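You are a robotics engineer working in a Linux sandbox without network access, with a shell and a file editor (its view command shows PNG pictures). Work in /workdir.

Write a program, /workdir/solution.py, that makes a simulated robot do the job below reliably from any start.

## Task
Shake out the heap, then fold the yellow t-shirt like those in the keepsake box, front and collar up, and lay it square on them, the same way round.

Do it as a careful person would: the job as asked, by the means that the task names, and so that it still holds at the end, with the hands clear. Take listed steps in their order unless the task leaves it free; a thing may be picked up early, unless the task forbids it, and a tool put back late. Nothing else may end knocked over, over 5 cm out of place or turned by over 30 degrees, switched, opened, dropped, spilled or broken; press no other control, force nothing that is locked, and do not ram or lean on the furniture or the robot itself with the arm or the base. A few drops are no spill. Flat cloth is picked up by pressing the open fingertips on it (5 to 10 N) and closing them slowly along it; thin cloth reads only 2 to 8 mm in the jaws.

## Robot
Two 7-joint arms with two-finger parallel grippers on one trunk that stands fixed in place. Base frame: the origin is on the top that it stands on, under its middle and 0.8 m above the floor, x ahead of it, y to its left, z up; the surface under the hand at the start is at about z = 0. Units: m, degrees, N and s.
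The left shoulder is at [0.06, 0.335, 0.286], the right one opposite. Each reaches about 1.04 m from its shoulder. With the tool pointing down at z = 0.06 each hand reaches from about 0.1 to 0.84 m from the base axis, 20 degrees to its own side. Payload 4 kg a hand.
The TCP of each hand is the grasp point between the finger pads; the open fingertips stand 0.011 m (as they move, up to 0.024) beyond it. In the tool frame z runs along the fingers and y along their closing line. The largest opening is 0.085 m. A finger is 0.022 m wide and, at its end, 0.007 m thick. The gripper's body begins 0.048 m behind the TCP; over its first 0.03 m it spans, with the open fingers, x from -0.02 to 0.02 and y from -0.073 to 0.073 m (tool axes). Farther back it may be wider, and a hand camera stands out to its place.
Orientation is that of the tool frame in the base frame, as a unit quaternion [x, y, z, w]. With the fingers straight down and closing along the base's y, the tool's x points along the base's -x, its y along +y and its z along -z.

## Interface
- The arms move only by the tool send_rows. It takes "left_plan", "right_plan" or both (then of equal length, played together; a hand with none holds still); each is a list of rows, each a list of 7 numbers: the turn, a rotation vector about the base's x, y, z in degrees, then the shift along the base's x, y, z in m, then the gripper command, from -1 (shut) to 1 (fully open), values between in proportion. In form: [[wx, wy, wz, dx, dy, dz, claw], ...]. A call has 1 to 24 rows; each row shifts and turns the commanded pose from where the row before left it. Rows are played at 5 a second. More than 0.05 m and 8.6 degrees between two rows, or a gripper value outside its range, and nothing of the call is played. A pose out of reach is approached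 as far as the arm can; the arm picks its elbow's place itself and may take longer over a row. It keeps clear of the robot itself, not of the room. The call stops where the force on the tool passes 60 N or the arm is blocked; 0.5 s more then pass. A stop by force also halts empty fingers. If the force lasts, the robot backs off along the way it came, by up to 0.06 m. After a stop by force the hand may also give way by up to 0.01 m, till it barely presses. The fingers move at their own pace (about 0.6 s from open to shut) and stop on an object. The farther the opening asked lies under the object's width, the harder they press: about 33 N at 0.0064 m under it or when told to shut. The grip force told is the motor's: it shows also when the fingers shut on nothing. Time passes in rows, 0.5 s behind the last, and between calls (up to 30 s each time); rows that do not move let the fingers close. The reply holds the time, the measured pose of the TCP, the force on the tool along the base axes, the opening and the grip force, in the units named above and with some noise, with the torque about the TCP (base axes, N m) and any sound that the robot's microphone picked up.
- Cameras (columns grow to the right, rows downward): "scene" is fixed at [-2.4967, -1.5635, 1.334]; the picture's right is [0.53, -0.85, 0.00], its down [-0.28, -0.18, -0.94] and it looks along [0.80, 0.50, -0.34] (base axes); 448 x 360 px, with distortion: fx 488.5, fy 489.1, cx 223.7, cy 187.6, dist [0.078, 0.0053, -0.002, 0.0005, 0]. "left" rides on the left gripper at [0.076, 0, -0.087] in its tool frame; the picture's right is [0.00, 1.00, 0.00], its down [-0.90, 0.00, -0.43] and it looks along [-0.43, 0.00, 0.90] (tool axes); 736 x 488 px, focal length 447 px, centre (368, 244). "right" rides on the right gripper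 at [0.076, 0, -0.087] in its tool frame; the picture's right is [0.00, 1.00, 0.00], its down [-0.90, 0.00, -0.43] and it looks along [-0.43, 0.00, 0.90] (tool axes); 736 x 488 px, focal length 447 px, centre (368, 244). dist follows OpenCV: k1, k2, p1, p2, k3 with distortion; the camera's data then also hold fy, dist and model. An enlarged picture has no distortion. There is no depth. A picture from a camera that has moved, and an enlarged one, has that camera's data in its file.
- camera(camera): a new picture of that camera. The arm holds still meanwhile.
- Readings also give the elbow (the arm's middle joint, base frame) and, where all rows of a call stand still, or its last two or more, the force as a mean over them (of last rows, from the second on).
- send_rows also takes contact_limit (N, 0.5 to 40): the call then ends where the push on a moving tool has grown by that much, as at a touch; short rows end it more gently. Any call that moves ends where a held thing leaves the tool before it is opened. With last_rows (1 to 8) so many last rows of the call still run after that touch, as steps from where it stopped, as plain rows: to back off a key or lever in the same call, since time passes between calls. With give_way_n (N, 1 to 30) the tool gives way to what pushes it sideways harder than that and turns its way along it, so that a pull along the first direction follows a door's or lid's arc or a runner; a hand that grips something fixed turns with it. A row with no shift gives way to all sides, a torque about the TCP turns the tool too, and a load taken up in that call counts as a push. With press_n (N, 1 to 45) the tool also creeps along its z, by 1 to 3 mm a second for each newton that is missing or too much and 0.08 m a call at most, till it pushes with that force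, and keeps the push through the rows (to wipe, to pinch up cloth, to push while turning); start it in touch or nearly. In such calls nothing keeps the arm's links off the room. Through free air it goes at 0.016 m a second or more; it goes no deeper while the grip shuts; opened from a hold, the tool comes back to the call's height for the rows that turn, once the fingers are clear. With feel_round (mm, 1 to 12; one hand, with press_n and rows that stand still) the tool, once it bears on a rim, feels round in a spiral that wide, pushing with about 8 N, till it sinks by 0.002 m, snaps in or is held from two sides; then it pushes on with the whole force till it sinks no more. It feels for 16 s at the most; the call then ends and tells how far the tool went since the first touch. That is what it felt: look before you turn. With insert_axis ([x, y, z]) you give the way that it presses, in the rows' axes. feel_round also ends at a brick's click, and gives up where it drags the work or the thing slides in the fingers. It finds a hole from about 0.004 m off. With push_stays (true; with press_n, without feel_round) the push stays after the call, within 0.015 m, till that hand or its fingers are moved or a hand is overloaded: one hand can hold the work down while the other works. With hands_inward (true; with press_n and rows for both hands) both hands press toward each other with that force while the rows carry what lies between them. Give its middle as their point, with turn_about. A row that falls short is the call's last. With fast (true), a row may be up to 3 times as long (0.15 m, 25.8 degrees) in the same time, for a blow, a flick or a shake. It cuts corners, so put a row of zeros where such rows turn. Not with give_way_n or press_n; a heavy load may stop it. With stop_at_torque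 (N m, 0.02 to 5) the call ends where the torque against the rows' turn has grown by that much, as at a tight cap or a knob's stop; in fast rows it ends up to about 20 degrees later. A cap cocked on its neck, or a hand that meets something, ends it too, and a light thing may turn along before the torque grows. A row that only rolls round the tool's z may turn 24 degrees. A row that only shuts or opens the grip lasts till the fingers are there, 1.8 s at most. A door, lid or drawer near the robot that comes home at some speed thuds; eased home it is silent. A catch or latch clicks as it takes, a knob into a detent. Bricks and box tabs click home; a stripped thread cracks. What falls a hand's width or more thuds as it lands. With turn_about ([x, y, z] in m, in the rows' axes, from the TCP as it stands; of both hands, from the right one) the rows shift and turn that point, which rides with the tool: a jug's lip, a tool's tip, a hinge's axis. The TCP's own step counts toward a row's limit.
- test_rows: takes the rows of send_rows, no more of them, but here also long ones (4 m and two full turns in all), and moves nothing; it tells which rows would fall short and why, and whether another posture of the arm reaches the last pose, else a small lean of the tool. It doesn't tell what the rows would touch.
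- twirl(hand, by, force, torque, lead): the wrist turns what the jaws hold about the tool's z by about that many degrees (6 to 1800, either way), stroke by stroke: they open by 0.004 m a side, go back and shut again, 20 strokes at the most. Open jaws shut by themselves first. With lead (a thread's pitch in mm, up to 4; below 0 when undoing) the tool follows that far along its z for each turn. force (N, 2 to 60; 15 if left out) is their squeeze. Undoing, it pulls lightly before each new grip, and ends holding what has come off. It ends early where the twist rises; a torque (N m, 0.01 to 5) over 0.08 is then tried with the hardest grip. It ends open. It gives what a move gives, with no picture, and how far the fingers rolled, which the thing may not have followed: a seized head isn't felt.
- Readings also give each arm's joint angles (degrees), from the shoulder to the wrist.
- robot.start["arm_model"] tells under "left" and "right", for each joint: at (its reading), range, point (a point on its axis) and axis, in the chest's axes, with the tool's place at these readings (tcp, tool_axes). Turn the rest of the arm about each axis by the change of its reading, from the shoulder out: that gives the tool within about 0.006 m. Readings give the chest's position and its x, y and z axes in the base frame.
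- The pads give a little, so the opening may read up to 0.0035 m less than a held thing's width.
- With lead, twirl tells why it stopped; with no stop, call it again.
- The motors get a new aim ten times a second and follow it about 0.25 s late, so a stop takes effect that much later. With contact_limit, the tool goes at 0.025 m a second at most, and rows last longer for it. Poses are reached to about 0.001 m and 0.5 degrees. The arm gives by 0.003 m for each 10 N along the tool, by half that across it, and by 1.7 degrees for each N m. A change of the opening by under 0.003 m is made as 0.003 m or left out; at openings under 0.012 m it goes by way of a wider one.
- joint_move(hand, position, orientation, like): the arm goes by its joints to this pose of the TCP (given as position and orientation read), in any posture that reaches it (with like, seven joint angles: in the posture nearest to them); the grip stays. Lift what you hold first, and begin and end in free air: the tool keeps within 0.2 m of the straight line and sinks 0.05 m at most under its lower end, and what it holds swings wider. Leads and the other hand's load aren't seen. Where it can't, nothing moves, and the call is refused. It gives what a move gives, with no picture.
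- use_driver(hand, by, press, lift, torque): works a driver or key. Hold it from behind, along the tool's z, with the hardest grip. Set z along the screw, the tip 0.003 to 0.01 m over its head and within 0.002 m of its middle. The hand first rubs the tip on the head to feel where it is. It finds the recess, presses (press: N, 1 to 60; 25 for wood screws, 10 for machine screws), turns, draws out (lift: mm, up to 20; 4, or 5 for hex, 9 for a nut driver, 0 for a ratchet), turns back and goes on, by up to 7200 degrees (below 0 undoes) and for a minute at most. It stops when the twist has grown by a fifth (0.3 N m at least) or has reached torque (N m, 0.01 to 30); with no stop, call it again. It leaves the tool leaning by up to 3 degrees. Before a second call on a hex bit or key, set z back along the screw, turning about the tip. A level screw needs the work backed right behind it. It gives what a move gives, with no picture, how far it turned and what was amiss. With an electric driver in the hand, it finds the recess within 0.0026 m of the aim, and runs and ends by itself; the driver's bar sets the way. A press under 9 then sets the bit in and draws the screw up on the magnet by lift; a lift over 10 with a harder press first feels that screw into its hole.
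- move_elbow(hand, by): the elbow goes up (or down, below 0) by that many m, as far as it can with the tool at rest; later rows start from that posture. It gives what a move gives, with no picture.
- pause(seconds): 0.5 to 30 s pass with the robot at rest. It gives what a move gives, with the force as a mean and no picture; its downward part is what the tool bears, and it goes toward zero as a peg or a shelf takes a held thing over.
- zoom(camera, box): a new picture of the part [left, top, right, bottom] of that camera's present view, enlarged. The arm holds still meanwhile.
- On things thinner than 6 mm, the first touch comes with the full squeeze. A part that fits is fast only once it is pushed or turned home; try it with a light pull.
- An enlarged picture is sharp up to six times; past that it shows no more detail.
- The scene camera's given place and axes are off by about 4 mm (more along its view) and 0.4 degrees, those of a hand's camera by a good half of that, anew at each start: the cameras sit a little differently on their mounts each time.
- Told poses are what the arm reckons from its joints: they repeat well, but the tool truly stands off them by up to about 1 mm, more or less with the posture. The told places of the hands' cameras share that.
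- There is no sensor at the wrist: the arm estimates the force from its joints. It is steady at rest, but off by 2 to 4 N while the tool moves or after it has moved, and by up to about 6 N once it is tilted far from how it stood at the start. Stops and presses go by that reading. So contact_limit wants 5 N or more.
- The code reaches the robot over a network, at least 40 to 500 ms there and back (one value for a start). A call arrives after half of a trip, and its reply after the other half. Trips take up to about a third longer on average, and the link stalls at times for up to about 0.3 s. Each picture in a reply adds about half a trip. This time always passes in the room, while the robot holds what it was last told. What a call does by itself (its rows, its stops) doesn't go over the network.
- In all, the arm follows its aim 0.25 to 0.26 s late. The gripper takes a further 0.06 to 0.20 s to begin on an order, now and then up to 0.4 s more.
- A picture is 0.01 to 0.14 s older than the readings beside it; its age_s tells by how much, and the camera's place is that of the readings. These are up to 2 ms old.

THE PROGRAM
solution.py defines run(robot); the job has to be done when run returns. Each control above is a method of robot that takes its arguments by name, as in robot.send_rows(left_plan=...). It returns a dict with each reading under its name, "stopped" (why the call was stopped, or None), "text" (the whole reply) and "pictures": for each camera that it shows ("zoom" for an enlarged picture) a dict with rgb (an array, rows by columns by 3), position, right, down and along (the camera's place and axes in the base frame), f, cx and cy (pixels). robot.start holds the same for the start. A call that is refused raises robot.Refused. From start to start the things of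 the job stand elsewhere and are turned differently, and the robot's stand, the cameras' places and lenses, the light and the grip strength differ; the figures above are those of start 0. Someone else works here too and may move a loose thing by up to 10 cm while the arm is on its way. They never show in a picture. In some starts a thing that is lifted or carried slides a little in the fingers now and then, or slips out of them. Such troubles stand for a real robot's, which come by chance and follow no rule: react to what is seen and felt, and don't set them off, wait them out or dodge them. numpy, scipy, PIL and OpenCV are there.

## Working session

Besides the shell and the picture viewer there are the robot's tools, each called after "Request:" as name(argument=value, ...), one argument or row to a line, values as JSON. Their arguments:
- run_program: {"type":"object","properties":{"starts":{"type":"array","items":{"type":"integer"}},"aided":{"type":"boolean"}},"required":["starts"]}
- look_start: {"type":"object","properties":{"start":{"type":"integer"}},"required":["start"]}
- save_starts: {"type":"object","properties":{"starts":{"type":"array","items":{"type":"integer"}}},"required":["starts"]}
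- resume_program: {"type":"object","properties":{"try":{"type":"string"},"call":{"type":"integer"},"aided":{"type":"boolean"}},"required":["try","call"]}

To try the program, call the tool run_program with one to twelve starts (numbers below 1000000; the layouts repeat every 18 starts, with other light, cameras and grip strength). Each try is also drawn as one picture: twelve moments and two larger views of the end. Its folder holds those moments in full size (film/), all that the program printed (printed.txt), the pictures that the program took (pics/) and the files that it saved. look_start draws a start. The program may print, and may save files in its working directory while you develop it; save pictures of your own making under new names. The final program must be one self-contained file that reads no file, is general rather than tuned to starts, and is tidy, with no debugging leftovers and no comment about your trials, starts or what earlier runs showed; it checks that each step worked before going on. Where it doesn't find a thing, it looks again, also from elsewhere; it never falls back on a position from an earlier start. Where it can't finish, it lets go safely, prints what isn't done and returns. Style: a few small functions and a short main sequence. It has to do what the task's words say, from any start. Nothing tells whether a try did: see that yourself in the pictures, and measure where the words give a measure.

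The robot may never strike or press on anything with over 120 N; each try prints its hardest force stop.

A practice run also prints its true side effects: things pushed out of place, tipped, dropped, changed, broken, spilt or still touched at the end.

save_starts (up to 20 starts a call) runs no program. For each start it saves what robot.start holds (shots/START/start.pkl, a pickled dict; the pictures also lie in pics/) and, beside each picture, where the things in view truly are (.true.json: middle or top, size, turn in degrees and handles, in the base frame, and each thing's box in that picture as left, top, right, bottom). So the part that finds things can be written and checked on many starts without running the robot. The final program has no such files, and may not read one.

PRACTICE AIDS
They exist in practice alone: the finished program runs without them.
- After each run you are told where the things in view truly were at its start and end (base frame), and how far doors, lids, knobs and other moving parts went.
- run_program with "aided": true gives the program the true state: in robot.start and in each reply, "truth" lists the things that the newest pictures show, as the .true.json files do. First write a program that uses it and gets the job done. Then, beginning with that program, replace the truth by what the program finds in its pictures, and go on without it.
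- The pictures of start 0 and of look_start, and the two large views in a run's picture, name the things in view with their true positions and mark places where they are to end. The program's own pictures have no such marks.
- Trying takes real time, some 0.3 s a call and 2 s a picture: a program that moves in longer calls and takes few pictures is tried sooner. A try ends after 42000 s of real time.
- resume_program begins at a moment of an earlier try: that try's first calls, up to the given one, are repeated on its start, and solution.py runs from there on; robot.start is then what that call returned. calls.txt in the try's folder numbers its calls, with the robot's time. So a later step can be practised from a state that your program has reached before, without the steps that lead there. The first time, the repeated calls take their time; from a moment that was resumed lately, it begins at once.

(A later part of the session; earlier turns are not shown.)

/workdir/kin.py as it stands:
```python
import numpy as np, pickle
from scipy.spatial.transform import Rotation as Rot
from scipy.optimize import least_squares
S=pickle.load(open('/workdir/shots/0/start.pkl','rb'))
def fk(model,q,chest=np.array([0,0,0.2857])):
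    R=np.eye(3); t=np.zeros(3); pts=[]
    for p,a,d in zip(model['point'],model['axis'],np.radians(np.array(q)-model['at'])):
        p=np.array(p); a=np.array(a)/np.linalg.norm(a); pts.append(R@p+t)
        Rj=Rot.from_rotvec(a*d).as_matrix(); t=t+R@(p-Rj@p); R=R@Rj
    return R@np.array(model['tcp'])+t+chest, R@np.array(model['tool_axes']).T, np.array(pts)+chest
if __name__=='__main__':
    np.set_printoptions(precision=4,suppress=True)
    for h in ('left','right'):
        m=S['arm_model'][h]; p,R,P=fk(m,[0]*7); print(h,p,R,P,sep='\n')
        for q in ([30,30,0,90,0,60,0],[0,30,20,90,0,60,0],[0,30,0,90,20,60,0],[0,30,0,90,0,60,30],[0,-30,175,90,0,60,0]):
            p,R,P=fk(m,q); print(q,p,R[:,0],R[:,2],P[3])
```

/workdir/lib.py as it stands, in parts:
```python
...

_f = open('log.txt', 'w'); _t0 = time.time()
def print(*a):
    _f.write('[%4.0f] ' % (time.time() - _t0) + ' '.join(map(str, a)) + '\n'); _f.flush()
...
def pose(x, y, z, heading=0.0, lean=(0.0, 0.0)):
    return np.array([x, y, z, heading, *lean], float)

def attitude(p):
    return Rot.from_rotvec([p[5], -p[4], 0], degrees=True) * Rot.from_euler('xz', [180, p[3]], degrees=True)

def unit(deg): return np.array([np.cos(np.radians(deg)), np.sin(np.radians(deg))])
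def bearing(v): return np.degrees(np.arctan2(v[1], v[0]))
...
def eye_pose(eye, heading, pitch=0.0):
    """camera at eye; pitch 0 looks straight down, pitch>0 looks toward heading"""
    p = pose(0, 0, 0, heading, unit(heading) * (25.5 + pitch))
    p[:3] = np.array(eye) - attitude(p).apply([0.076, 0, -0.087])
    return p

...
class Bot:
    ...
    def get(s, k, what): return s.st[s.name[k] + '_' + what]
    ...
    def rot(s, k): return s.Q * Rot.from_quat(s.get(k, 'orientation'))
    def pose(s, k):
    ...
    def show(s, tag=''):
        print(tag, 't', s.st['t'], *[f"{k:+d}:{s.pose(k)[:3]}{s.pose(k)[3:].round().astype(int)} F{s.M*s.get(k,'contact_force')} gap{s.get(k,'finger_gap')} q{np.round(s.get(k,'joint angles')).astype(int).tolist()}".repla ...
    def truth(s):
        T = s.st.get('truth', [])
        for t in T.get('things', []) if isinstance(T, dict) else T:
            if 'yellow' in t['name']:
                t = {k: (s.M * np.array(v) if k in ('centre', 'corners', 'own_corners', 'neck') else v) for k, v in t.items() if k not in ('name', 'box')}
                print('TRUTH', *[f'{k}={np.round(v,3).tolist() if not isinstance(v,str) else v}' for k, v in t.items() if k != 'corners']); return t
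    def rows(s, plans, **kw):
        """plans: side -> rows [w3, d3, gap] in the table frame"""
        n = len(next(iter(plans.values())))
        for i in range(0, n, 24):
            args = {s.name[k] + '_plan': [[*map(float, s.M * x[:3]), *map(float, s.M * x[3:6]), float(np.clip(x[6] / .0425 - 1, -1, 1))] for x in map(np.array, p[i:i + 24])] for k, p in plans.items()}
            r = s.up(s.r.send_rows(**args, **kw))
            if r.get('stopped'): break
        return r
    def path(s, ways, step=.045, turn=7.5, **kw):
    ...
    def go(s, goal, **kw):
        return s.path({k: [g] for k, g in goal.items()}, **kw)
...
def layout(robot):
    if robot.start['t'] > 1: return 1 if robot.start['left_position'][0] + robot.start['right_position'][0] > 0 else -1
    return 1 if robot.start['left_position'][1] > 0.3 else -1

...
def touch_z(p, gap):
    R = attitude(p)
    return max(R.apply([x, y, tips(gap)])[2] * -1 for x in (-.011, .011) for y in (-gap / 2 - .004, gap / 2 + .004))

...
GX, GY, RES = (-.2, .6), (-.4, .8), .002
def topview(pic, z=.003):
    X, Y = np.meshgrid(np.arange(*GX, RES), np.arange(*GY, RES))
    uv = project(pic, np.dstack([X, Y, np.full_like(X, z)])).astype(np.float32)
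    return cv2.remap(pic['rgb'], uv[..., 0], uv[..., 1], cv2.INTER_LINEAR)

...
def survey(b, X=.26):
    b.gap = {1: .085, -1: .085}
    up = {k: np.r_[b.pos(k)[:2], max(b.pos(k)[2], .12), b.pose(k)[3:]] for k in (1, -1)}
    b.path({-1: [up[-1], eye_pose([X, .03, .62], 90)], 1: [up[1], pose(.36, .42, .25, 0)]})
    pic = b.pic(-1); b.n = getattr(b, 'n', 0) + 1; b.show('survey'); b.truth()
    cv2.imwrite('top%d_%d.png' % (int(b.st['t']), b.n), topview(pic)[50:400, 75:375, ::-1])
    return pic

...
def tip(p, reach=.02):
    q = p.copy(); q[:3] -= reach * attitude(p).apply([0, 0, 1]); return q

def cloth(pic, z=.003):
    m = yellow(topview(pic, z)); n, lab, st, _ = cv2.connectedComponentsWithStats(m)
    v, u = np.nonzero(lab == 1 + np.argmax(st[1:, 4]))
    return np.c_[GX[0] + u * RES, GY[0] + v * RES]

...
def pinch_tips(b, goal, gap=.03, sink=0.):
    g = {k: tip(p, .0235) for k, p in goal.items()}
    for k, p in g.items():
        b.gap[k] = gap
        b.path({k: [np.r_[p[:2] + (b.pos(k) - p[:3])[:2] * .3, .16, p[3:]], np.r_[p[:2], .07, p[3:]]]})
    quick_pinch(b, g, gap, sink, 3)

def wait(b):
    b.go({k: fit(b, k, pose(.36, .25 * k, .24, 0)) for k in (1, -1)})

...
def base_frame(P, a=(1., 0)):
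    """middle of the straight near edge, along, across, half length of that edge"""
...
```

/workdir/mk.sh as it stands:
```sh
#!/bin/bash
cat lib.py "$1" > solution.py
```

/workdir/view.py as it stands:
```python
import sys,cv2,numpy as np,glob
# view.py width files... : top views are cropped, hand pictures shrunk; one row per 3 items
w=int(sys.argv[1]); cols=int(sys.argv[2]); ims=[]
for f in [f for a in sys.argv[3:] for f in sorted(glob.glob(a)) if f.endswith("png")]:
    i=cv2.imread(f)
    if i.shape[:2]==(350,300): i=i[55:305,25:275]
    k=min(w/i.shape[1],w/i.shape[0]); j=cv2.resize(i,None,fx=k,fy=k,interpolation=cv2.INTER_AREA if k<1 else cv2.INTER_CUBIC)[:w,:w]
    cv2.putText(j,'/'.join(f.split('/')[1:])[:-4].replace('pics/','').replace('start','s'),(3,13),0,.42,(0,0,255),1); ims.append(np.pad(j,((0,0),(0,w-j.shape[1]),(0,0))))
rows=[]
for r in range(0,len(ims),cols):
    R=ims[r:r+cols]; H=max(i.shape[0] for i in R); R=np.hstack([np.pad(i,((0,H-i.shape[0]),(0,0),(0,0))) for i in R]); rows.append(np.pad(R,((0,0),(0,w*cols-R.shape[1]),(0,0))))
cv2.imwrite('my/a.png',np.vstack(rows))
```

```bash
cd /workdir; cut -c1-400 runs/020_start15/log.txt | grep -v TRUTH
```

```text
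[  30] start t 40.9 +1:[0.334 0.219 0.306][-19 -1 -5] F[-0.4 -0.4 1.1] gap0.0853 q[5, -15, -154, 90, -2, 75, 1] -1:[ 0.333 -0.219 0.307][19 -1 5] F[ 1.3 0.7 -1. ] gap0.0853 q[4, -16, -154, 90, -2, 75, 2]
[  31] ready t 41.8 +1:[0.36 0.219 0.3 ][-20  0  0] F[-1.4 -1.3 0. ] gap0.0853 q[4, -20, -148, 85, -11, 78, 9] -1:[ 0.361 -0.22  0.3 ][20 0 0] F[-1.6 1. -0.6] gap0.0853 q[4, -20, -149, 86, -11, 77, 8]
[  33] SHORT 0.025 {1: array([0.207, 0.   , 0.22 , 0.   , 8.   , 0.   ]), -1: array([  0.374,   0.   ,   0.22 ,   0.   , -12.   ,   0.   ])} ["right hand out of reach, approached as far as the arm can: row 7 (row 7: the arm would meet the robot's body; short by 0.025 m and 2.0 degrees)", "left joints allow a turn about the tool's z of: [130.0, -250.0]", "right joints allow a turn about the tool's 
[  33] short t 43.8 +1:[0.221 0.02 0.227][-2 7 0] F[-0.6 -0.4 0.2] gap0.0 q[-30, -19, -146, 102, -20, 60, 70] -1:[ 0.374 -0.   0.22 ][ 0 -12  0] F[-1. -0.5 -1. ] gap0.0 q[-23, -46, -149, 58, -13, 89, 48]
[  33] (0.37, 0, 0.2, 0, 12) t 43.8 +1:[0.221 0.02 0.227][-2 7 0] F[-0.6 -0.4 0.2] gap0.0 q[-30, -19, -146, 102, -20, 60, 70] -1:[ 0.374 -0.   0.22 ][ 0 -12  0] F[-1. -0.5 -1. ] gap0.0 q[-23, -46, -149, 58, -13, 89, 48]
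[  33] [ 0.229 -0.227  0.574]
[  34] SHORT 0.124 {1: array([0.207, 0.02 , 0.35 , 0.   , 8.   , 0.   ]), -1: array([  0.374,   0.02 ,   0.35 ,   0.   , -12.   ,   0.   ])} ["right hand out of reach, approached as far as the arm can: row 1 (row 1: the arm would meet the robot's body; short by 0.041 m and 1.0 degrees)", "left joints allow a turn about the tool's z of: [130.0, -240.0]", "right joints allow a turn about the tool's 
[  34] short t 44.6 +1:[0.221 0.021 0.227][-2 7 0] F[-0.3 -0.3 0.2] gap0.0 q[-30, -19, -146, 102, -20, 60, 70] -1:[0.375 0.006 0.263][ 0 -12  0] F[-0.5 -0.6 0.8] gap0.0 q[-24, -45, -150, 51, -12, 96, 47]
[  34] (0.37, 0.02, 0.33, 0, 12) t 44.6 +1:[0.221 0.021 0.227][-2 7 0] F[-0.3 -0.3 0.2] gap0.0 q[-30, -19, -146, 102, -20, 60, 70] -1:[0.375 0.006 0.263][ 0 -12  0] F[-0.5 -0.6 0.8] gap0.0 q[-24, -45, -150, 51, -12, 96, 47]
[  34] [ 0.221 -0.221  0.58 ]
[  37] SHORT 0.098 {1: array([0.227, 0.28 , 0.41 , 0.   , 8.   , 0.   ]), -1: array([  0.394,   0.269,   0.406,   0.   , -11.971,  32.889])} ['left hand out of reach, approached as far as the arm can: row 6 (row 6: joint 4 at its end (1 is at the shoulder); short by 0.023 m and 2.0 degrees)', "left joints allow a turn about the tool's z of: [120.0, -220.0]", "right joints allow a turn about the to
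[  37] short t 47.4 +1:[0.226 0.215 0.364][-1 8 0] F[0.9 0.1 0.6] gap0.0 q[0, 6, -153, 102, -1, 77, 26] -1:[0.386 0.184 0.359][ 0 -12 22] F[ 1.1 -1.1 -0.5] gap0.0 q[-40, -60, -144, 1, -9, 111, 52]
[  37] (0.39, 0.28, 0.39, 70, 35) t 47.4 +1:[0.226 0.215 0.364][-1 8 0] F[0.9 0.1 0.6] gap0.0 q[0, 6, -153, 102, -1, 77, 26] -1:[0.386 0.184 0.359][ 0 -12 22] F[ 1.1 -1.1 -0.5] gap0.0 q[-40, -60, -144, 1, -9, 111, 52]
[  37] [ 0.233 -0.108  0.491]
[  42] SHORT 0.023 {1: array([0.147, 0.5  , 0.41 , 0.   , 8.   , 0.   ]), -1: array([  0.315,   0.482,   0.398,   0.   , -16.823,  62.785])} ['left hand out of reach, approached as far as the arm can: row 7 (row 7: joint 4 at its end (1 is at the shoulder); short by 0.023 m and 3.0 degrees)', "left joints allow a turn about the tool's z of: [120.0, -220.0]", "right joints allow a turn about the to
[  42] short t 51.1 +1:[0.147 0.501 0.41 ][0 8 0] F[-0.5 -1.2 0.3] gap0.0 q[54, 10, -169, 97, 7, 87, -43] -1:[0.317 0.46 0.396][ 0 -16 60] F[ 0.1 -2.9 0.1] gap0.0 q[-51, -68, -132, 2, 1, 70, 53]
[  42] (0.31, 0.5, 0.39, 75, 65) t 51.1 +1:[0.147 0.501 0.41 ][0 8 0] F[-0.5 -1.2 0.3] gap0.0 q[54, 10, -169, 97, 7, 87, -43] -1:[0.317 0.46 0.396][ 0 -16 60] F[ 0.1 -2.9 0.1] gap0.0 q[-51, -68, -132, 2, 1, 70, 53]
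[  42] [ 0.202 -0.036  0.436]
[  44] (0.14900000000000002, 0.55, 0.38, 65, 75) t 53.6 +1:[-0.013 0.55  0.4 ][0 8 0] F[-1.7 -0.1 0.2] gap0.0 q[98, 13, -169, 101, 10, 92, -86] -1:[0.159 0.532 0.384][ 0 -32 68] F[-0.6 -4.2 -1.3] gap0.0 q[-50, -67, -121, 31, 10, 43, 49]
[  44] [ 0.204 -0.042  0.443]
[  47] (0.049, 0.516, 0.35, 55, 75) t 55.5 +1:[-0.114 0.516 0.37 ][0 8 0] F[0.6 0.3 0.7] gap0.0 q[123, 14, -172, 108, 10, 90, -116] -1:[0.06 0.501 0.355][ 0 -43 61] F[ 1.8 -3.2 -1.4] gap0.0 q[-47, -66, -118, 47, 14, 40, 51]
[  47] [ 0.214 -0.057  0.452]
[  48] [('folded blue t-shirt', [0.021, -0.526, 0.034]), ('keepsake box', [0.022, -0.52, 0.012])]
[  49] 0.09 60 75 left hand would fall short: row 4, 5 (row 4: the arm would meet the robot's body; short by 0.032 m and 1.0 degrees; no clear posture reaches the last pose from here; it does with the tool turned by [-10.0, 2.0, -28.0] degrees about the base axes)
[  49] 0.09 60 90 left hand would fall short: row 4, 5 (row 4: the arm is stretched; short by 0.011 m and 1.0 degrees; no clear posture reaches the last pose from here)
[  49] 0.09 68 75 left hand would fall short: row 5 (row 5: the arm would meet the robot's body; short by 0.032 m and 2.0 degrees; no clear posture reaches the last pose from here)
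[  50] 0.09 68 90 left hand would fall short: row 5 (row 5: the arm would meet the robot's body; short by 0.022 m and 2.0 degrees; no clear posture reaches the last pose from here)
[  50] 0.09 75 75 every row is in reach
[  50] 0.09 75 90 every row is in reach
[  50] 0.09 82 75 every row is in reach
[  50] 0.09 82 90 every row is in reach
[  51] 0.04 60 75 every row is in reach
[  51] 0.04 60 90 every row is in reach
[  51] 0.04 68 75 every row is in reach
[  51] 0.04 68 90 every row is in reach
[  51] 0.04 75 75 every row is in reach
[  52] 0.04 75 90 every row is in reach
[  52] 0.04 82 75 every row is in reach
[  52] 0.04 82 90 every row is in reach
[  55] turn t 60.7 +1:[-0.114 0.666 0.215][0 8 0] F[-0.5 0.6 -0.2] gap0.0 q[129, -14, -148, 111, 0, 58, -97] -1:[0.055 0.647 0.196][ 0 -27 84] F[ 1.3 -1.8 -0.9] gap0.0 q[-64, -96, -87, 23, 0, 21, 11]
[  55] [0.133 0.041 0.236]
[  58] back t 62.7 +1:[-0.115 0.546 0.119][ 0 11 0] F[-0.1 0.2 1.1] gap0.0 q[140, -14, -146, 138, 4, 34, -111] -1:[0.059 0.531 0.108][ 0 -37 53] F[ 0.7 -2.  0. ] gap0.0 q[-53, -86, -116, 38, -1, 38, 48]
[  58] [ 0.205 -0.004  0.312]
[  59] end t 64.4 +1:[-0.123 0.451 0.097][ 0 38 0] F[-1.4 -0.3 -1.1] gap0.0 q[175, -34, -146, 137, 7, 45, -147] -1:[0.06 0.439 0.091][ 0 -39 39] F[-1.2 -1.9 -1.7] gap0.0 q[-47, -78, -123, 51, -3, 44, 58]
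[  59] [ 0.234 -0.04   0.366]
```

```bash
cd /workdir; cut -c1-300 runs/020_start9/log.txt | grep -v TRUTH | grep -v "every row"; python3 kin.py | head -14; python3 - <<'E'
import pickle,numpy as np
S=pickle.load(open('/workdir/shots/15/start.pkl','rb'))
print(S.keys()); print(S['text'][:1500])
E
```

```text
[   0] start t 0.0 +1:[0.423 0.622 0.264][180  0  0] F[-0.1 0.3 0. ] gap0.0851 q[-30, 24, 13, 85, -6, 72, -136] -1:[0.376 0.011 0.261][180  0  0] F[0. 0. 0.] gap0.0851 q[45, 24, -3, 85, 1, 71, 132]
[   5] ready t 6.7 +1:[0.358 0.219 0.299][-20  0  0] F[-0.3 2.3 0.6] gap0.0851 q[-5, 4, -27, 104, 2, 72, -2] -1:[ 0.36 -0.221 0.301][20 0 0] F[ 0.7 -1.  1.3] gap0.0851 q[40, 2, 22, 106, -1, 72, 2]
[   6] (0.4, 0, 0.2, 0, 12) t 8.8 +1:[0.237 0.  0.22 ][0 8 0] F[0. 1.1 0.7] gap0.0 q[67, 13, -2, 110, 10, 55, -74] -1:[0.404 0.001 0.218][ 0 -12  0] F[-0.2 -0.2 0.3] gap0.0 q[52, 35, 22, 78, -18, 81, -27]
[   6] [ 0.214 -0.144  0.631]
[   8] (0.4, 0.02, 0.33, 0, 12) t 10.1 +1:[0.237 0.02 0.35 ][ 0 8 -1] F[-0.8 2. -0.2] gap0.0 q[64, 3, -2, 96, 7, 77, -67] -1:[0.404 0.019 0.35 ][ 0 -12  0] F[ 0.5 -0.8 -0.8] gap0.0 q[51, 32, 21, 57, -18, 103, -34]
[   8] [ 0.208 -0.158  0.64 ]
[  10] (0.42000000000000004, 0.28, 0.39, 70, 35) t 12.2 +1:[0.256 0.28 0.409][0 8 0] F[-1.  1.  0.4] gap0.0 q[55, -24, 19, 105, 12, 92, -37] -1:[0.424 0.269 0.406][ 0 -12 33] F[0.7 1. 1.8] gap0.0 q[49, 46, 14, 29, -43, 91, -47]
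[  10] [ 0.265 -0.105  0.576]
[  12] (0.34, 0.5, 0.39, 75, 65) t 14.2 +1:[0.177 0.5  0.41 ][0 8 0] F[-0.8 2.5 0.5] gap0.0 q[50, -48, 33, 103, 29, 109, -13] -1:[0.345 0.482 0.398][ -1 -16 63] F[-0.3 2.1 2.2] gap0.0 q[57, 52, 1, 40, -60, 52, -33]
[  12] [ 0.246 -0.054  0.543]
[  14] (0.199, 0.55, 0.38, 65, 75) t 15.6 +1:[0.036 0.55 0.4 ][0 8 0] F[1.6 3. 0.9] gap0.0 q[15, -51, 38, 101, 29, 111, 27] -1:[0.208 0.533 0.384][ 0 -32 68] F[1.7 1.5 0.9] gap0.0 q[61, 56, -10, 46, -72, 45, -24]
[  14] [ 0.231 -0.028  0.524]
[  16] (0.099, 0.516, 0.35, 55, 75) t 17.6 +1:[-0.062 0.517 0.369][0 8 0] F[-0.1 0.4 2.2] gap0.0 q[-6, -54, 42, 104, 30, 112, 50] -1:[0.11 0.5  0.355][ 0 -43 61] F[1.3 1.8 1.5] gap0.0 q[64, 53, -13, 58, -77, 47, -22]
[  16] [ 0.213 -0.033  0.541]
[  18] [('folded blue t-shirt', [0.029, 0.526, 0.034]), ('keepsake box', [0.028, 0.52, 0.012])]
[  18] 0.09 60 75 right hand would fall short: row 5 (row 5: joint 4 at its end (1 is at the shoulder); short by 0.02 m and 0.0 degrees; no clear posture reaches the last pose from here)
[  18] 0.09 60 90 right hand would fall short: row 5 (row 5: joint 4 at its end (1 is at the shoulder); short by 0.012 m and 1.0 degrees; no clear posture reaches the last pose from here)
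[  20] 0.09 82 75 right hand would fall short: row 5 (row 5: the arm would meet the other arm; short by 0.027 m and 4.0 degrees; no clear posture reaches the last pose from here)
[  20] 0.09 82 90 right hand would fall short: row 5 (row 5: the arm would meet the robot's body; short by 0.011 m and 2.0 degrees; no clear posture reaches the last pose from here)
[  21] 0.04 82 75 right hand would fall short: row 5 (row 5: the arm would meet the other arm; short by 0.037 m and 7.0 degrees; no clear posture reaches the last pose from here; it does with the tool turned by [-15.0, -2.0, 2.0] degrees about the base axes)
[  22] 0.04 82 90 right hand would fall short: row 5 (row 5: the arm would meet the robot's body; short by 0.017 m and 3.0 degrees; no clear posture reaches the last pose from here; it does with the tool turned by [-9.0, -1.0, 12.0] degrees about the base axes)
[  25] turn t 22.5 +1:[-0.064 0.665 0.215][0 8 0] F[0.6 2.9 0.5] gap0.0 q[11, -60, 76, 109, 50, 87, 55] -1:[0.104 0.647 0.194][ 0 -28 84] F[1.5 3. 2. ] gap0.0 q[71, 84, -29, 34, -105, 29, 33]
[  25] [0.2   0.064 0.33 ]
[  28] back t 25.1 +1:[-0.066 0.546 0.12 ][0 8 0] F[-0.1 2.4 0.2] gap0.0 q[-3, -67, 76, 135, 58, 78, 48] -1:[0.11 0.531 0.112][ 0 -37 53] F[1.8 2.4 1.1] gap0.0 q[67, 73, -12, 50, -74, 42, -14]
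[  28] [0.22  0.039 0.409]
[  29] end t 26.3 +1:[-0.066 0.451 0.099][ 0 20 0] F[0.1 1.8 0.4] gap0.0 q[-24, -79, 73, 140, 53, 83, 63] -1:[0.111 0.439 0.092][ -1 -39 40] F[ 1.9 0.9 -0.2] gap0.0 q[66, 66, -6, 62, -67, 49, -22]
[  29] [0.22  0.018 0.46 ]
left
[0.0604 0.3287 1.3304]
[[-1.      0.      0.0002]
 [-0.     -1.     -0.    ]
 [ 0.0002 -0.      1.    ]]
[[0.06   0.33   0.1574]
 [0.06   0.3354 0.2857]
 [0.06   0.3417 0.4961]
 [0.0601 0.3353 0.7065]
 [0.0601 0.329  0.9149]
 [0.0602 0.3288 1.0209]
 [0.0603 0.3287 1.1883]]
[30, 30, 0, 90, 0, 60, 0] [0.4772 0.0876 0.1833] [ 0.866  -0.5    -0.0002] [-0.0002  0.0001 -1.    ] [0.2449 0.2294 0.6501]
[0, 30, 20, 90, 0, 60, 0] [0.5219 0.4899 0.1953] [0.9548 0.2962 0.0259] [-0.0263  0.171  -0.9849] [0.2724 0.3357 0.6491]
dict_keys(['stopped', 'text', 't', 'left_position', 'left_orientation', 'left_contact_force', 'left_moment', 'left_finger_gap', 'left_grip_force', 'left_joint angles', 'left_elbow', 'right_position', 'right_orientation', 'right_contact_force', 'right_moment', 'right_finger_gap', 'right_grip_force', 'right_joint angles', 'right_elbow', 'chest position', 'chest axes', 'head pan, tilt', 'pictures', 'arm_model'])
t: 0.0
left_position: [0.3714, -0.0572, 0.3321]
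left_orientation: [0.001, 1.0, 0.0, 0.0]
left_contact_force: [0.0, 0.0, 0.1]
left_moment: [0.01, -0.01, 0.0]
left_finger_gap: 0.0853
left_grip_force: 0.1
left_joint angles: [54.0, 25.7, 5.0, 68.5, -2.2, 85.8, 130.7]
left_elbow: [0.172, 0.185, 0.6649]
right_position: [0.3364, -0.5229, 0.3386]
right_orientation: [0.0, 1.0, 0.0, -0.002]
right_contact_force: [-0.2, 0.1, -0.1]
right_moment: [-0.02, -0.02, 0.0]
right_finger_gap: 0.0853
right_grip_force: 0.1
right_joint angles: [-20.9, 3.6, 15.3, 97.1, -0.9, 79.6, -143.7]
right_elbow: [0.0841, -0.345, 0.706]
chest position: [0.0, -0.0001, 0.2858]
chest axes: [[1.0, 0.0, 0.0], [0.0, 1.0, 0.0], [0.0, 0.0, 1.0]]
head pan, tilt: [-38.7, 68.8]
```

```bash
cd /workdir; ls runs/020_start15/pics runs/020_start15/film; python3 view.py 630 2 $(ls runs/020_start15/film/*.png | tail -4 | head -1) $(ls runs/020_start15/film/*.png | tail -1) $(ls runs/020_start15/pics/*right.png | tail -1) $(ls runs/020_start15/pics/*scene.png | tail -2 | head -1)
```

```text
runs/020_start15/film:
00_0s.png
01_8s.png
02_18s.png
03_28s.png
04_33s.png
05_41s.png
06_54s.png
07_56s.png
08_61s.png
09_61s.png
10_64s.png
11_65s.png

runs/020_start15/pics:
000_left.json
000_left.png
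000_right.json
000_right.png
000_scene.json
000_scene.png
023_scene.json
023_scene.png
024_right.json
024_right.png
043_scene.json
043_scene.png
046_scene.json
046_scene.png
```

View /workdir/my/a.png

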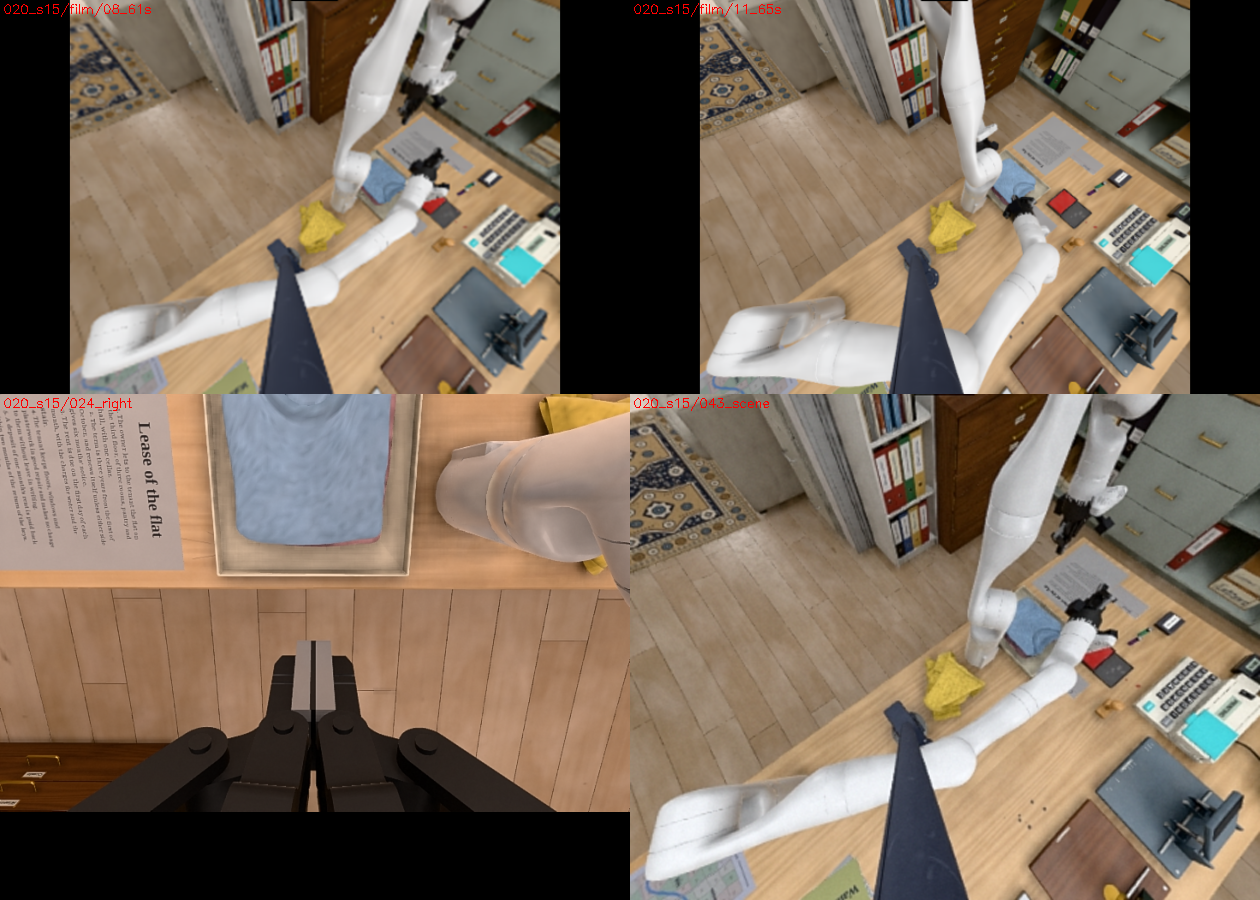

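```bash
cd /workdir
cat > off.py <<'E'
import json,glob,sys,numpy as np,cv2
src=open('/workdir/lib.py').read().replace("_f = open('log.txt', 'w')","_f = sys.stdout"); exec(src)
def load(f,ahead=1):
    j=json.load(open(f[:-4]+'.json')); p=dict(j); p['rgb']=cv2.imread(f)[...,::-1].copy(); M=np.array([ahead,ahead,1.])
    for k in ('position','right','down','along'): p[k]=M*np.array(j[k])
    return p
E
python3 - <<'E'
exec(open('off.py').read())
fs=sorted(glob.glob('runs/019_start9/pics/*right.png')); print(fs, json.load(open(fs[-1][:-4]+'.json')).keys())
p0=load(fs[-2]); P=cloth(p0,.008); o,a,c,hw=base_frame(P); print(o,a,hw)
def pr(p,z):
    t=topview(p,z).astype(int); r=(t[...,0]>150)&(t[...,1]<90)&(t[...,2]<80); r[:,330:]=0; v,u=np.nonzero(r); Q=np.c_[GX[0]+u*RES,GY[0]+v*RES]; Q=Q[np.linalg.norm(Q-o,axis=1)<.15]; return (Q.mean(0)-o)@a,(Q.mean(0)-o)@c
print('print',pr(p0,.012))
p=load(fs[-1]); P=cloth(p,.018); u,v=(P-o)@a,(P-o)@c
for x in np.arange(.005,.2,.02): m=abs(u-x)<.003; print(round(x,3),np.array([v[m].min(),v[m].max()]))
print(u.min(),u.max(),'print',pr(p,.03))
E
```

```text
[   0] ['runs/019_start9/pics/087_right.png', 'runs/019_start9/pics/088_right.png', 'runs/019_start9/pics/107_right.png'] dict_keys(['position', 'right', 'down', 'along', 'f', 'cx', 'cy', 'age_s'])
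[   0] [0.233 0.061] [0.996 0.092] 0.14666889012430342
[   0] print (np.float64(0.0472408773991081), np.float64(0.0005193349294778122))
[   0] 0.005 [-0.084  0.071]
[   0] 0.025 [-0.085  0.075]
[   0] 0.045 [-0.087  0.078]
[   0] 0.065 [-0.087  0.08 ]
[   0] 0.085 [-0.089  0.08 ]
[   0] 0.105 [-0.089  0.08 ]
[   0] 0.125 [-0.088  0.078]
[   0] 0.145 [-0.086  0.077]
[   0] 0.165 [-0.082  0.075]
[   0] 0.185 [-0.07   0.067]
[   0] -0.007971179101358564 0.1937990858571957 print (np.float64(0.044300744201892325), np.float64(-0.003869675505713174))
```

```bash
cd /workdir; cat > e17.py <<'E'
def run(robot):
    b = Bot(robot, layout(robot)); b.show('resume')
    P = cloth(b.pic(-1), .006); o, a, c, hw = base_frame(P); u, v = (P - o) @ a, (P - o) @ c
    V = -.083; top = u[abs(v - V) < .004].max(); print('half', o, a, hw, u.max(), top)
    U = {1: .014, -1: top - .016}
    wait(b)
    pinch_tips(b, {k: pose(*(o + a * U[k] + c * V), 0, bearing(a), a * (8 if k > 0 else -12)) for k in (1, -1)}, .036)
    span = U[-1] - U[1] + .005
    def both(mid, z, turn, toward, lean):
        d = unit(turn); n = pose(*(mid - d * span / 2), z, turn, d * 8)
        while np.linalg.norm(n[:3] - .33 * attitude(n).apply([0, 0, 1]) - [*b.base[1], .286]) < .275: n[4:] += d
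        f = pose(*(mid + d * span / 2 - unit(toward) * .006 * np.sin(np.radians(lean))), z, turn, unit(toward) * lean)
        return {1: tip(n), -1: tip(f)}
    def way(W, **kw): b.path({k: [w[k] for w in W] for k in (1, -1)}, **kw)
    mid = o + a * (U[1] + U[-1]) / 2 + c * V; t = bearing(a)
    pile, pt, pz = np.array([.029, .526]), 1., .045
    m = pile + unit(pt) * ((U[1] + U[-1]) / 2 - u.max() / 2 + .004)
    def on(v, z, toward, lean): return both(m + unit(pt + 90) * v, pz + z, pt, toward, lean)
    way([both(mid + c * .012, .03, t, 180, 12), both(mid + c * .03, .33, t, 140, 20), both(np.array([.33, .28]), .39, 0, 100, 55), both(np.array([.25, .48]), .39, 0, 102, 75),
         both(m + [.1, -.01], .385, 0, 112, 75), on(-.06, .325, 122, 75)]); b.show('over'); b.pic(1)
    way([on(-.04, .296, 120, 76), on(.107, .162, 108, 85)], step=.03); b.show('turn'); b.pic(1)
    way([on(.082, .157, 110, 82), on(.045, .125, 114, 76), on(-.03, .047, 122, 62), on(-.063, .028, 128, 55), on(-.075, .018, 130, 52)], step=.03); b.show('down'); b.pic(1)
    b.gap = {1: .028, -1: .028}
    way([on(-.076, .019, 130, 52), on(-.077, .02, 130, 52), on(-.078, .021, 130, 52)]); b.pic(1)
    z = {k: b.rot(k).apply([0, 0, 1]) for k in (1, -1)}
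    b.path({k: [b.pose(k) + [*(-z[k] * d + [0, 0, h]), 0, 0, 0] for d, h in ((.03, .005), (.08, .04))] for k in (1, -1)}, step=.02)
    b.gap = {1: .085, -1: .085}
    b.go({-1: pose(.3, .15, .25, 0, (0, 30)), 1: eye_pose([*(pile + [0, .03]), .42], 0)})
    pic = b.pic(1); b.show('look'); b.truth(); b.pic('scene')
    cv2.imwrite('pile.png', topview(pic, .055)[370:560, 20:210, ::-1])
E
./mk.sh e17.py
```

```text
(no output)
```

Request:
resume_program(
  try="018_start9",
  call=61,
  aided=true,
)

```text
start 9: the program ran to its end; ended at 188 s after 19 calls; force stops 0; side effects: none; picture: runs/021_start9/film.png
truly, at the start (base frame, m): small yellow t-shirt middle [0.079, 0.144, 0.023], its own corners (two of the hem, then the upper outer ends) [[0.162, 0.183, 0.002], [0.08, 0.224, 0.015], [0.006, 0.217, 0.011], [0.136, 0.052, 0.001]], the middle of its top edge [-0.033, 0.153, 0.015], 24% lying open; label printer print key middle [0.434, 0.597, 0.029], slid to -0.0 (shut 0.0, open 0.003); label printer z key middle [0.434, 0.651, 0.029], slid to -0.0 (shut 0.0, open 0.003); label printer r key middle [0.461, 0.628, 0.029], slid to -0.0 (shut 0.0, open 0.003); label printer q key middle [0.461, 0.651, 0.029], slid to -0.0 (shut 0.0, open 0.003); label printer y key middle [0.434, 0.673, 0.029], slid to -0.0 (shut 0.0, open 0.003); label printer p key middle [0.461, 0.673, 0.029], slid to -0.0 (shut 0.0, open 0.003); label printer i key middle [0.488, 0.628, 0.029], slid to -0.0 (shut 0.0, open 0.003); label printer delete key middle [0.488, 0.597, 0.029], slid to -0.0 (shut 0.0, open 0.003); label printer h key middle [0.488, 0.651, 0.029], slid to -0.0 (shut 0.0, open 0.003); label printer x key middle [0.434, 0.696, 0.029],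 slid to -0.0 (shut 0.0, open 0.003); label printer g key middle [0.488, 0.673, 0.029], slid to -0.0 (shut 0.0, open 0.003); label printer o key middle [0.461, 0.696, 0.029], slid to -0.0 (shut 0.0, open 0.003); tape lid middle [0.555, 0.634, 0.053], turned to -0.0 degrees (shut 0.0, open 105.0); label printer w key middle [0.434, 0.718, 0.029], slid to -0.0 (shut 0.0, open 0.003); label printer f key middle [0.488, 0.696, 0.029], slid to -0.0 (shut 0.0, open 0.003)
truly, at the end (base frame, m): small yellow t-shirt middle [0.026, 0.531, 0.062], its own corners (two of the hem, then the upper outer ends) [[0.077, 0.513, 0.046], [0.093, 0.522, 0.05], [0.024, 0.534, 0.063], [0.065, 0.554, 0.057]], the middle of its top edge [0.128, 0.51, 0.049], 30% lying open; folded blue t-shirt middle [0.029, 0.526, 0.034], turned -89.0 degrees; folded pink t-shirt middle [0.024, 0.519, 0.014], turned -91.0 degrees; keepsake box middle [0.028, 0.52, 0.012], turned -90.0 degrees; embossing press lever middle [0.626, 0.16, 0.118], turned to -0.0 degrees (shut 0.0, open 48.0); embossing press middle [0.597, 0.16, 0.036], turned -90.0 degrees; loan card middle [0.23, 0.5, 0.001], turned -180.0 degrees; ink pad middle [0.27, 0.63, 0.008], turned -90.0 degrees; lease middle [0.0, 0.83, 0.0], its own corners [[0.105, 0.979, 0.0], [-0.105, 0.978, 0.0], [-0.105, 0.681, 0.0], [0.105, 0.682, 0.0]], 100% lying open; booklet stapler lever middle [0.62, -0.08, 0.102], turned to -0.0 degrees (shut 0.0, open 48.0); rubber stamp middle [0.37, 0.51, 0.039], turned 90.0 degrees; rechargeable battery middle [0.28, 0.75, 0.025], turned 90.0 degrees; booklet stapler middle [0.598, -0.08, 0.034], turned -90.0 degrees
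truly, parts that move: label printer print key slides from 0 (shut) to 3 (open) mm: -0 at the start, -0 to -0 on the way, -0 at the end; label printer z key slides from 0 (shut) to 3 (open) mm: -0 at the start, -0 to -0 on the way, -0 at the end; label printer r key slides from 0 (shut) to 3 (open) mm: -0 at the start, -0 to -0 on the way, -0 at the end; label printer q key slides from 0 (shut) to 3 (open) mm: -0 at the start, -0 to -0 on the way, -0 at the end; label printer y key slides from 0 (shut) to 3 (open) mm: -0 at the start, -0 to -0 on the way, -0 at the end; label printer p key slides from 0 (shut) to 3 (open) mm: -0 at the start, -0 to -0 on the way, -0 at the end; label printer i key slides from 0 (shut) to 3 (open) mm: -0 at the start, -0 to -0 on the way, -0 at the end; label printer delete key slides from 0 (shut) to 3 (open) mm: -0 at the start, -0 to -0 on the way, -0 at the end
```

```bash
cd /workdir; cut -c1-260 runs/021_start9/log.txt; tail -1 runs/021_start9/calls.txt; python3 view.py 420 3 'runs/021_start9/pile.png' 'runs/021_start9/pics/*left.png'
```

```text
[   0] resume t 148.4 +1:[0.36 0.42 0.25][0 0 0] F[-0.3 0.6 0.9] gap0.0851 q[34, 6, 56, 114, -5, 63, 24] -1:[ 0.259 -0.001 0.508][90 0 25] F[-0.5 -0.3 1.7] gap0.0851 q[-41, 13, -106, 77, 2, 84, 27]
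[   1] half [0.233 0.062] [0.995 0.1  ] 0.14756389799541214 0.19522786489245528 0.1793046004472849
[  13] down t 159.3 +1:[ 0.253 -0.021 0.026][6 8 1] F[-2.8 2.9 8.5] gap0.0367 q[82, 39, 22, 119, -16, 22, -56] -1:[ 0.41 -0.004 0.028][ 6 -12 -1] F[ 0.3 -1.3 10. ] gap0.0364 q[15, 58, -43, 87, 33, 59, -60]
[  91] shut t 166.1 +1:[ 0.253 -0.021 0.027][6 8 0] F[0.3 3.1 5.8] gap0.0028 q[82, 38, 22, 119, -16, 22, -56] -1:[ 0.409 -0.003 0.03 ][ 6 -12 -1] F[0.5 0.2 6.4] gap0.0045 q[16, 58, -43, 87, 33, 59, -60]
[ 154] over t 173.9 +1:[-0.055 0.466 0.388][1 8 0] F[0.3 3.3 0.2] gap0.0025 q[-8, -57, 30, 105, 25, 118, 40] -1:[0.115 0.444 0.37 ][ 1 -40 63] F[0.2 3.1 1.6] gap0.0039 q[38, 64, -74, 74, 1, 18, -59]
[ 185] turn t 177.3 +1:[-0.058 0.631 0.227][1 8 0] F[0.5 1.6 0.1] gap0.0025 q[8, -60, 69, 114, 48, 90, 50] -1:[0.107 0.61 0.208][ 1 -26 81] F[0.7 3.2 1.4] gap0.0039 q[57, 95, -88, 50, 20, 0, -34]
[ 219] down t 180.3 +1:[-0.059 0.449 0.082][ 1 22 1] F[0.2 3.4 0.7] gap0.0025 q[-22, -87, 72, 141, 55, 87, 58] -1:[0.116 0.437 0.075][ 1 -33 40] F[-0.3 0.9 1.5] gap0.0036 q[48, 76, -54, 65, 6, 27, -61]
[ 245] look t 187.5 +1:[-0.002 0.555 0.309][ 0 25 0] F[-2.  0.6 0.6] gap0.0851 q[-7, -58, 57, 112, 25, 90, 58] -1:[0.299 0.151 0.25 ][ 0 0 30] F[-0.6 0.3 2.8] gap0.0851 q[19, 27, -49, 102, 10, 34, -68]
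[ 245] TRUTH centre=[0.026, 0.531, 0.062] top_z=0.097 own_corners=[[0.077, 0.513, 0.046], [0.093, 0.522, 0.05], [0.024, 0.534, 0.063], [0.065, 0.554, 0.057]] lies_open=0.3 neck=[0.128, 0.51, 0.049]
80 187.8 s camera
```

View /workdir/my/a.png

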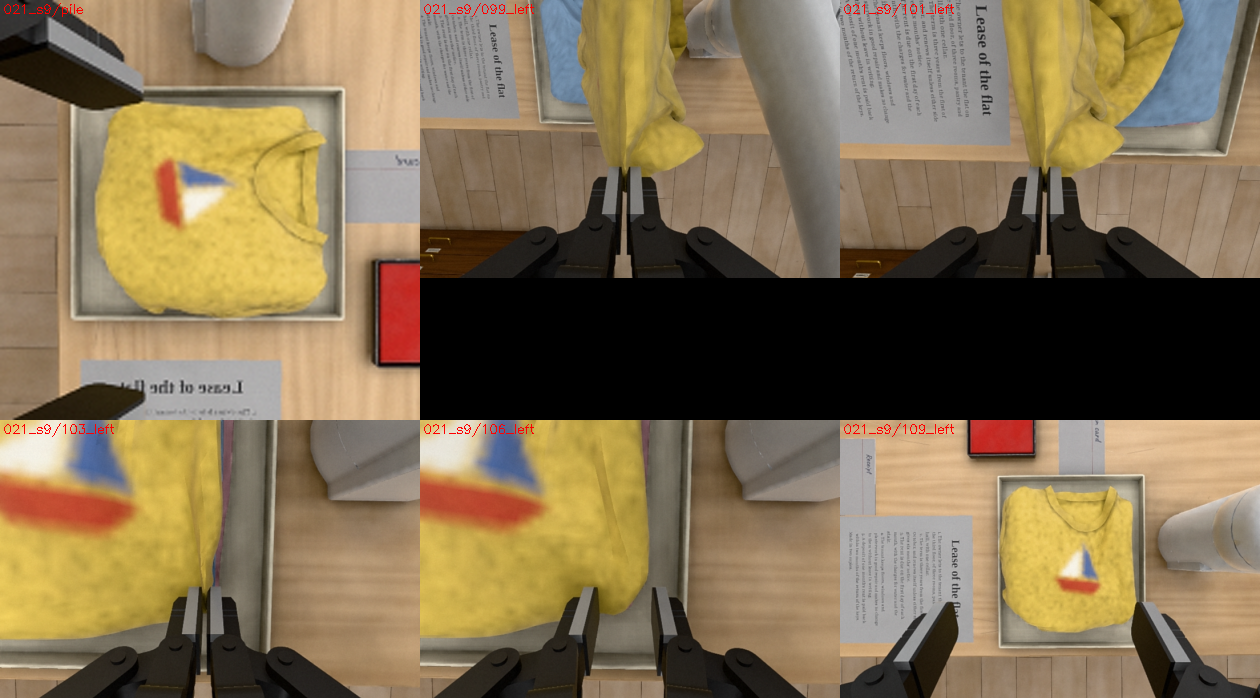

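```bash
cd /workdir
cat > e18.py <<'E'
def pinch2(b, goal, gap, sink, n=7):
    for k in goal: b.gap[k] = gap
    g = {k: tip(p, .0235) for k, p in goal.items()}
    b.path({k: [np.r_[p[:2], .06, p[3:]], np.r_[p[:2], touch_z(p, gap) + .01, p[3:]], np.r_[p[:2], touch_z(p, gap) - sink, p[3:]]] for k, p in g.items()})
    f0 = [b.get(k, 'contact_force')[2] for k in goal]; t0 = b.st['t']
    G = np.r_[np.linspace(gap, 0, n + 1), 0, 0]
    b.rows({k: [[0, 0, 0, *(unit(p[3]) * .0006 * (-1) ** i), touch_z(p, g1) - touch_z(p, g0), g1] for i, (g0, g1) in enumerate(zip(G, G[1:]))] for k, p in g.items()})
    for k in goal: b.gap[k] = 0
    print('F', f0, [b.get(k, 'contact_force')[2] for k in goal], 'dt', round(b.st['t'] - t0, 1), 'gap', [b.get(k, 'finger_gap') for k in goal])
    return g

def run(robot):
    b = Bot(robot, layout(robot)); b.show('resume')
    P = cloth(b.pic(-1), .006); o, a, c, hw = base_frame(P); u, v = (P - o) @ a, (P - o) @ c
    top = {k: u[abs(v - k * .088) < .004].max() for k in (1, -1)}; print(top)
    b.go({k: pose(.38, .05 + .16 * k, .15, 0) for k in (1, -1)})
    for lean, gap, sink in ((0, .036, 0), (12, .036, 0), (0, .036, .003), (0, .05, .001), (12, .036, .003), (0, .036, -.001)):
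        print('TEST', lean, gap, sink)
        g = pinch2(b, {k: pose(*(o + a * (top[k] - .016) + c * k * .088), 0, bearing(a), -a * lean) for k in (1, -1)}, gap, sink)
        b.go({k: np.r_[p[:2], .06, p[3:]] for k, p in g.items()}); print('lifted', [b.get(k, 'finger_gap') for k in g])
        b.pic(1); b.pic(-1); t = b.truth()
        b.go({k: np.r_[p[:2], touch_z(p, 0) + .002, p[3:]] for k, p in g.items()})
        G = np.r_[np.linspace(0, gap + .004, 5), gap + .004]
        b.rows({k: [[0, 0, 0, *(unit(p[3]) * .0006 * (-1) ** i), touch_z(p, g1) - touch_z(p, g0), g1] for i, (g0, g1) in enumerate(zip(G, G[1:]))] + [[0, 0, 0, 0, 0, .02, G[-1]]] for k, p in g.items()})
    b.gap = {1: .04, -1: .04}; survey(b)
E
./mk.sh e18.py
```

```text
(no output)
```

Request:
resume_program(
  try="018_start9",
  call=61,
  aided=true,
)

```text
start 9: the program ran to its end; ended at 246 s after 46 calls; force stops 0; side effects: none; picture: runs/022_start9/film.png
truly, at the start (base frame, m): small yellow t-shirt middle [0.079, 0.144, 0.023], its own corners (two of the hem, then the upper outer ends) [[0.162, 0.183, 0.002], [0.08, 0.224, 0.015], [0.006, 0.217, 0.011], [0.136, 0.052, 0.001]], the middle of its top edge [-0.033, 0.153, 0.015], 24% lying open; label printer print key middle [0.434, 0.597, 0.029], slid to -0.0 (shut 0.0, open 0.003); label printer z key middle [0.434, 0.651, 0.029], slid to -0.0 (shut 0.0, open 0.003); label printer r key middle [0.461, 0.628, 0.029], slid to -0.0 (shut 0.0, open 0.003); label printer q key middle [0.461, 0.651, 0.029], slid to -0.0 (shut 0.0, open 0.003); label printer y key middle [0.434, 0.673, 0.029], slid to -0.0 (shut 0.0, open 0.003); label printer p key middle [0.461, 0.673, 0.029], slid to -0.0 (shut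 0.0, open 0.003); label printer i key middle [0.488, 0.628, 0.029], slid to -0.0 (shut 0.0, open 0.003); label printer delete key middle [0.488, 0.597, 0.029], slid to -0.0 (shut 0.0, open 0.003); label printer h key middle [0.488, 0.651, 0.029], slid to -0.0 (shut 0.0, open 0.003); label printer x key middle [0.434, 0.696, 0.029], slid to -0.0 (shut 0.0, open 0.003); label printer g key middle [0.488, 0.673, 0.029], slid to -0.0 (shut 0.0, open 0.003); label printer o key middle [0.461, 0.696, 0.029], slid to -0.0 (shut 0.0, open 0.003); tape lid middle [0.555, 0.634, 0.053], turned to -0.0 degrees (shut 0.0, open 105.0); label printer w key middle [0.434, 0.718, 0.029], slid to -0.0 (shut 0.0, open 0.003); label printer f key middle [0.488, 0.696, 0.029], slid to -0.0 (shut 0.0, open 0.003)
truly, at the end (base frame, m): small yellow t-shirt middle [0.341, 0.06, 0.008], its own corners (two of the hem, then the upper outer ends) [[0.412, 0.171, 0.002], [0.436, -0.037, 0.002], [0.386, -0.148, 0.002], [0.327, 0.21, 0.001]], the middle of its top edge [0.423, 0.079, 0.007], 48% lying open; rubber stamp middle [0.37, 0.51, 0.039], turned 90.0 degrees; loan card middle [0.23, 0.5, 0.001], turned -180.0 degrees; label printer print key middle [0.434, 0.597, 0.029], slid to -0.0 (shut 0.0, open 0.003); hole punch lever middle [0.638, 0.42, 0.114], turned to -0.0 degrees (shut 0.0, open 48.0); label printer delete key middle [0.488, 0.597, 0.029], slid to -0.0 (shut 0.0, open 0.003); hole punch middle [0.597, 0.42, 0.034], turned -90.0 degrees; ink pad middle [0.27, 0.63, 0.008], turned -90.0 degrees; tape lid middle [0.555, 0.634, 0.053], turned to -0.0 degrees (shut 0.0, open 105.0); embossing press lever middle [0.626, 0.16, 0.118], turned to -0.0 degrees (shut 0.0, open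 48.0); label printer middle [0.507, 0.733, 0.025], turned -90.0 degrees; folded blue t-shirt middle [0.029, 0.526, 0.034], turned -89.0 degrees; folded pink t-shirt middle [0.024, 0.519, 0.014], turned -91.0 degrees; keepsake box middle [0.028, 0.52, 0.012], turned -90.0 degrees; embossing press middle [0.597, 0.16, 0.036], turned -90.0 degrees
truly, parts that move: label printer print key slides from 0 (shut) to 3 (open) mm: -0 at the start, -0 to -0 on the way, -0 at the end; label printer z key slides from 0 (shut) to 3 (open) mm: -0 at the start, -0 to -0 on the way, -0 at the end; label printer r key slides from 0 (shut) to 3 (open) mm: -0 at the start, -0 to -0 on the way, -0 at the end; label printer q key slides from 0 (shut) to 3 (open) mm: -0 at the start, -0 to -0 on the way, -0 at the end; label printer y key slides from 0 (shut) to 3 (open) mm: -0 at the start, -0 to -0 on the way, -0 at the end; label printer p key slides from 0 (shut) to 3 (open) mm: -0 at the start, -0 to -0 on the way, -0 at the end; label printer i key slides from 0 (shut) to 3 (open) mm: -0 at the start, -0 to -0 on the way, -0 at the end; label printer delete key slides from 0 (shut) to 3 (open) mm: -0 at the start, -0 to -0 on the way, -0 at the end
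```

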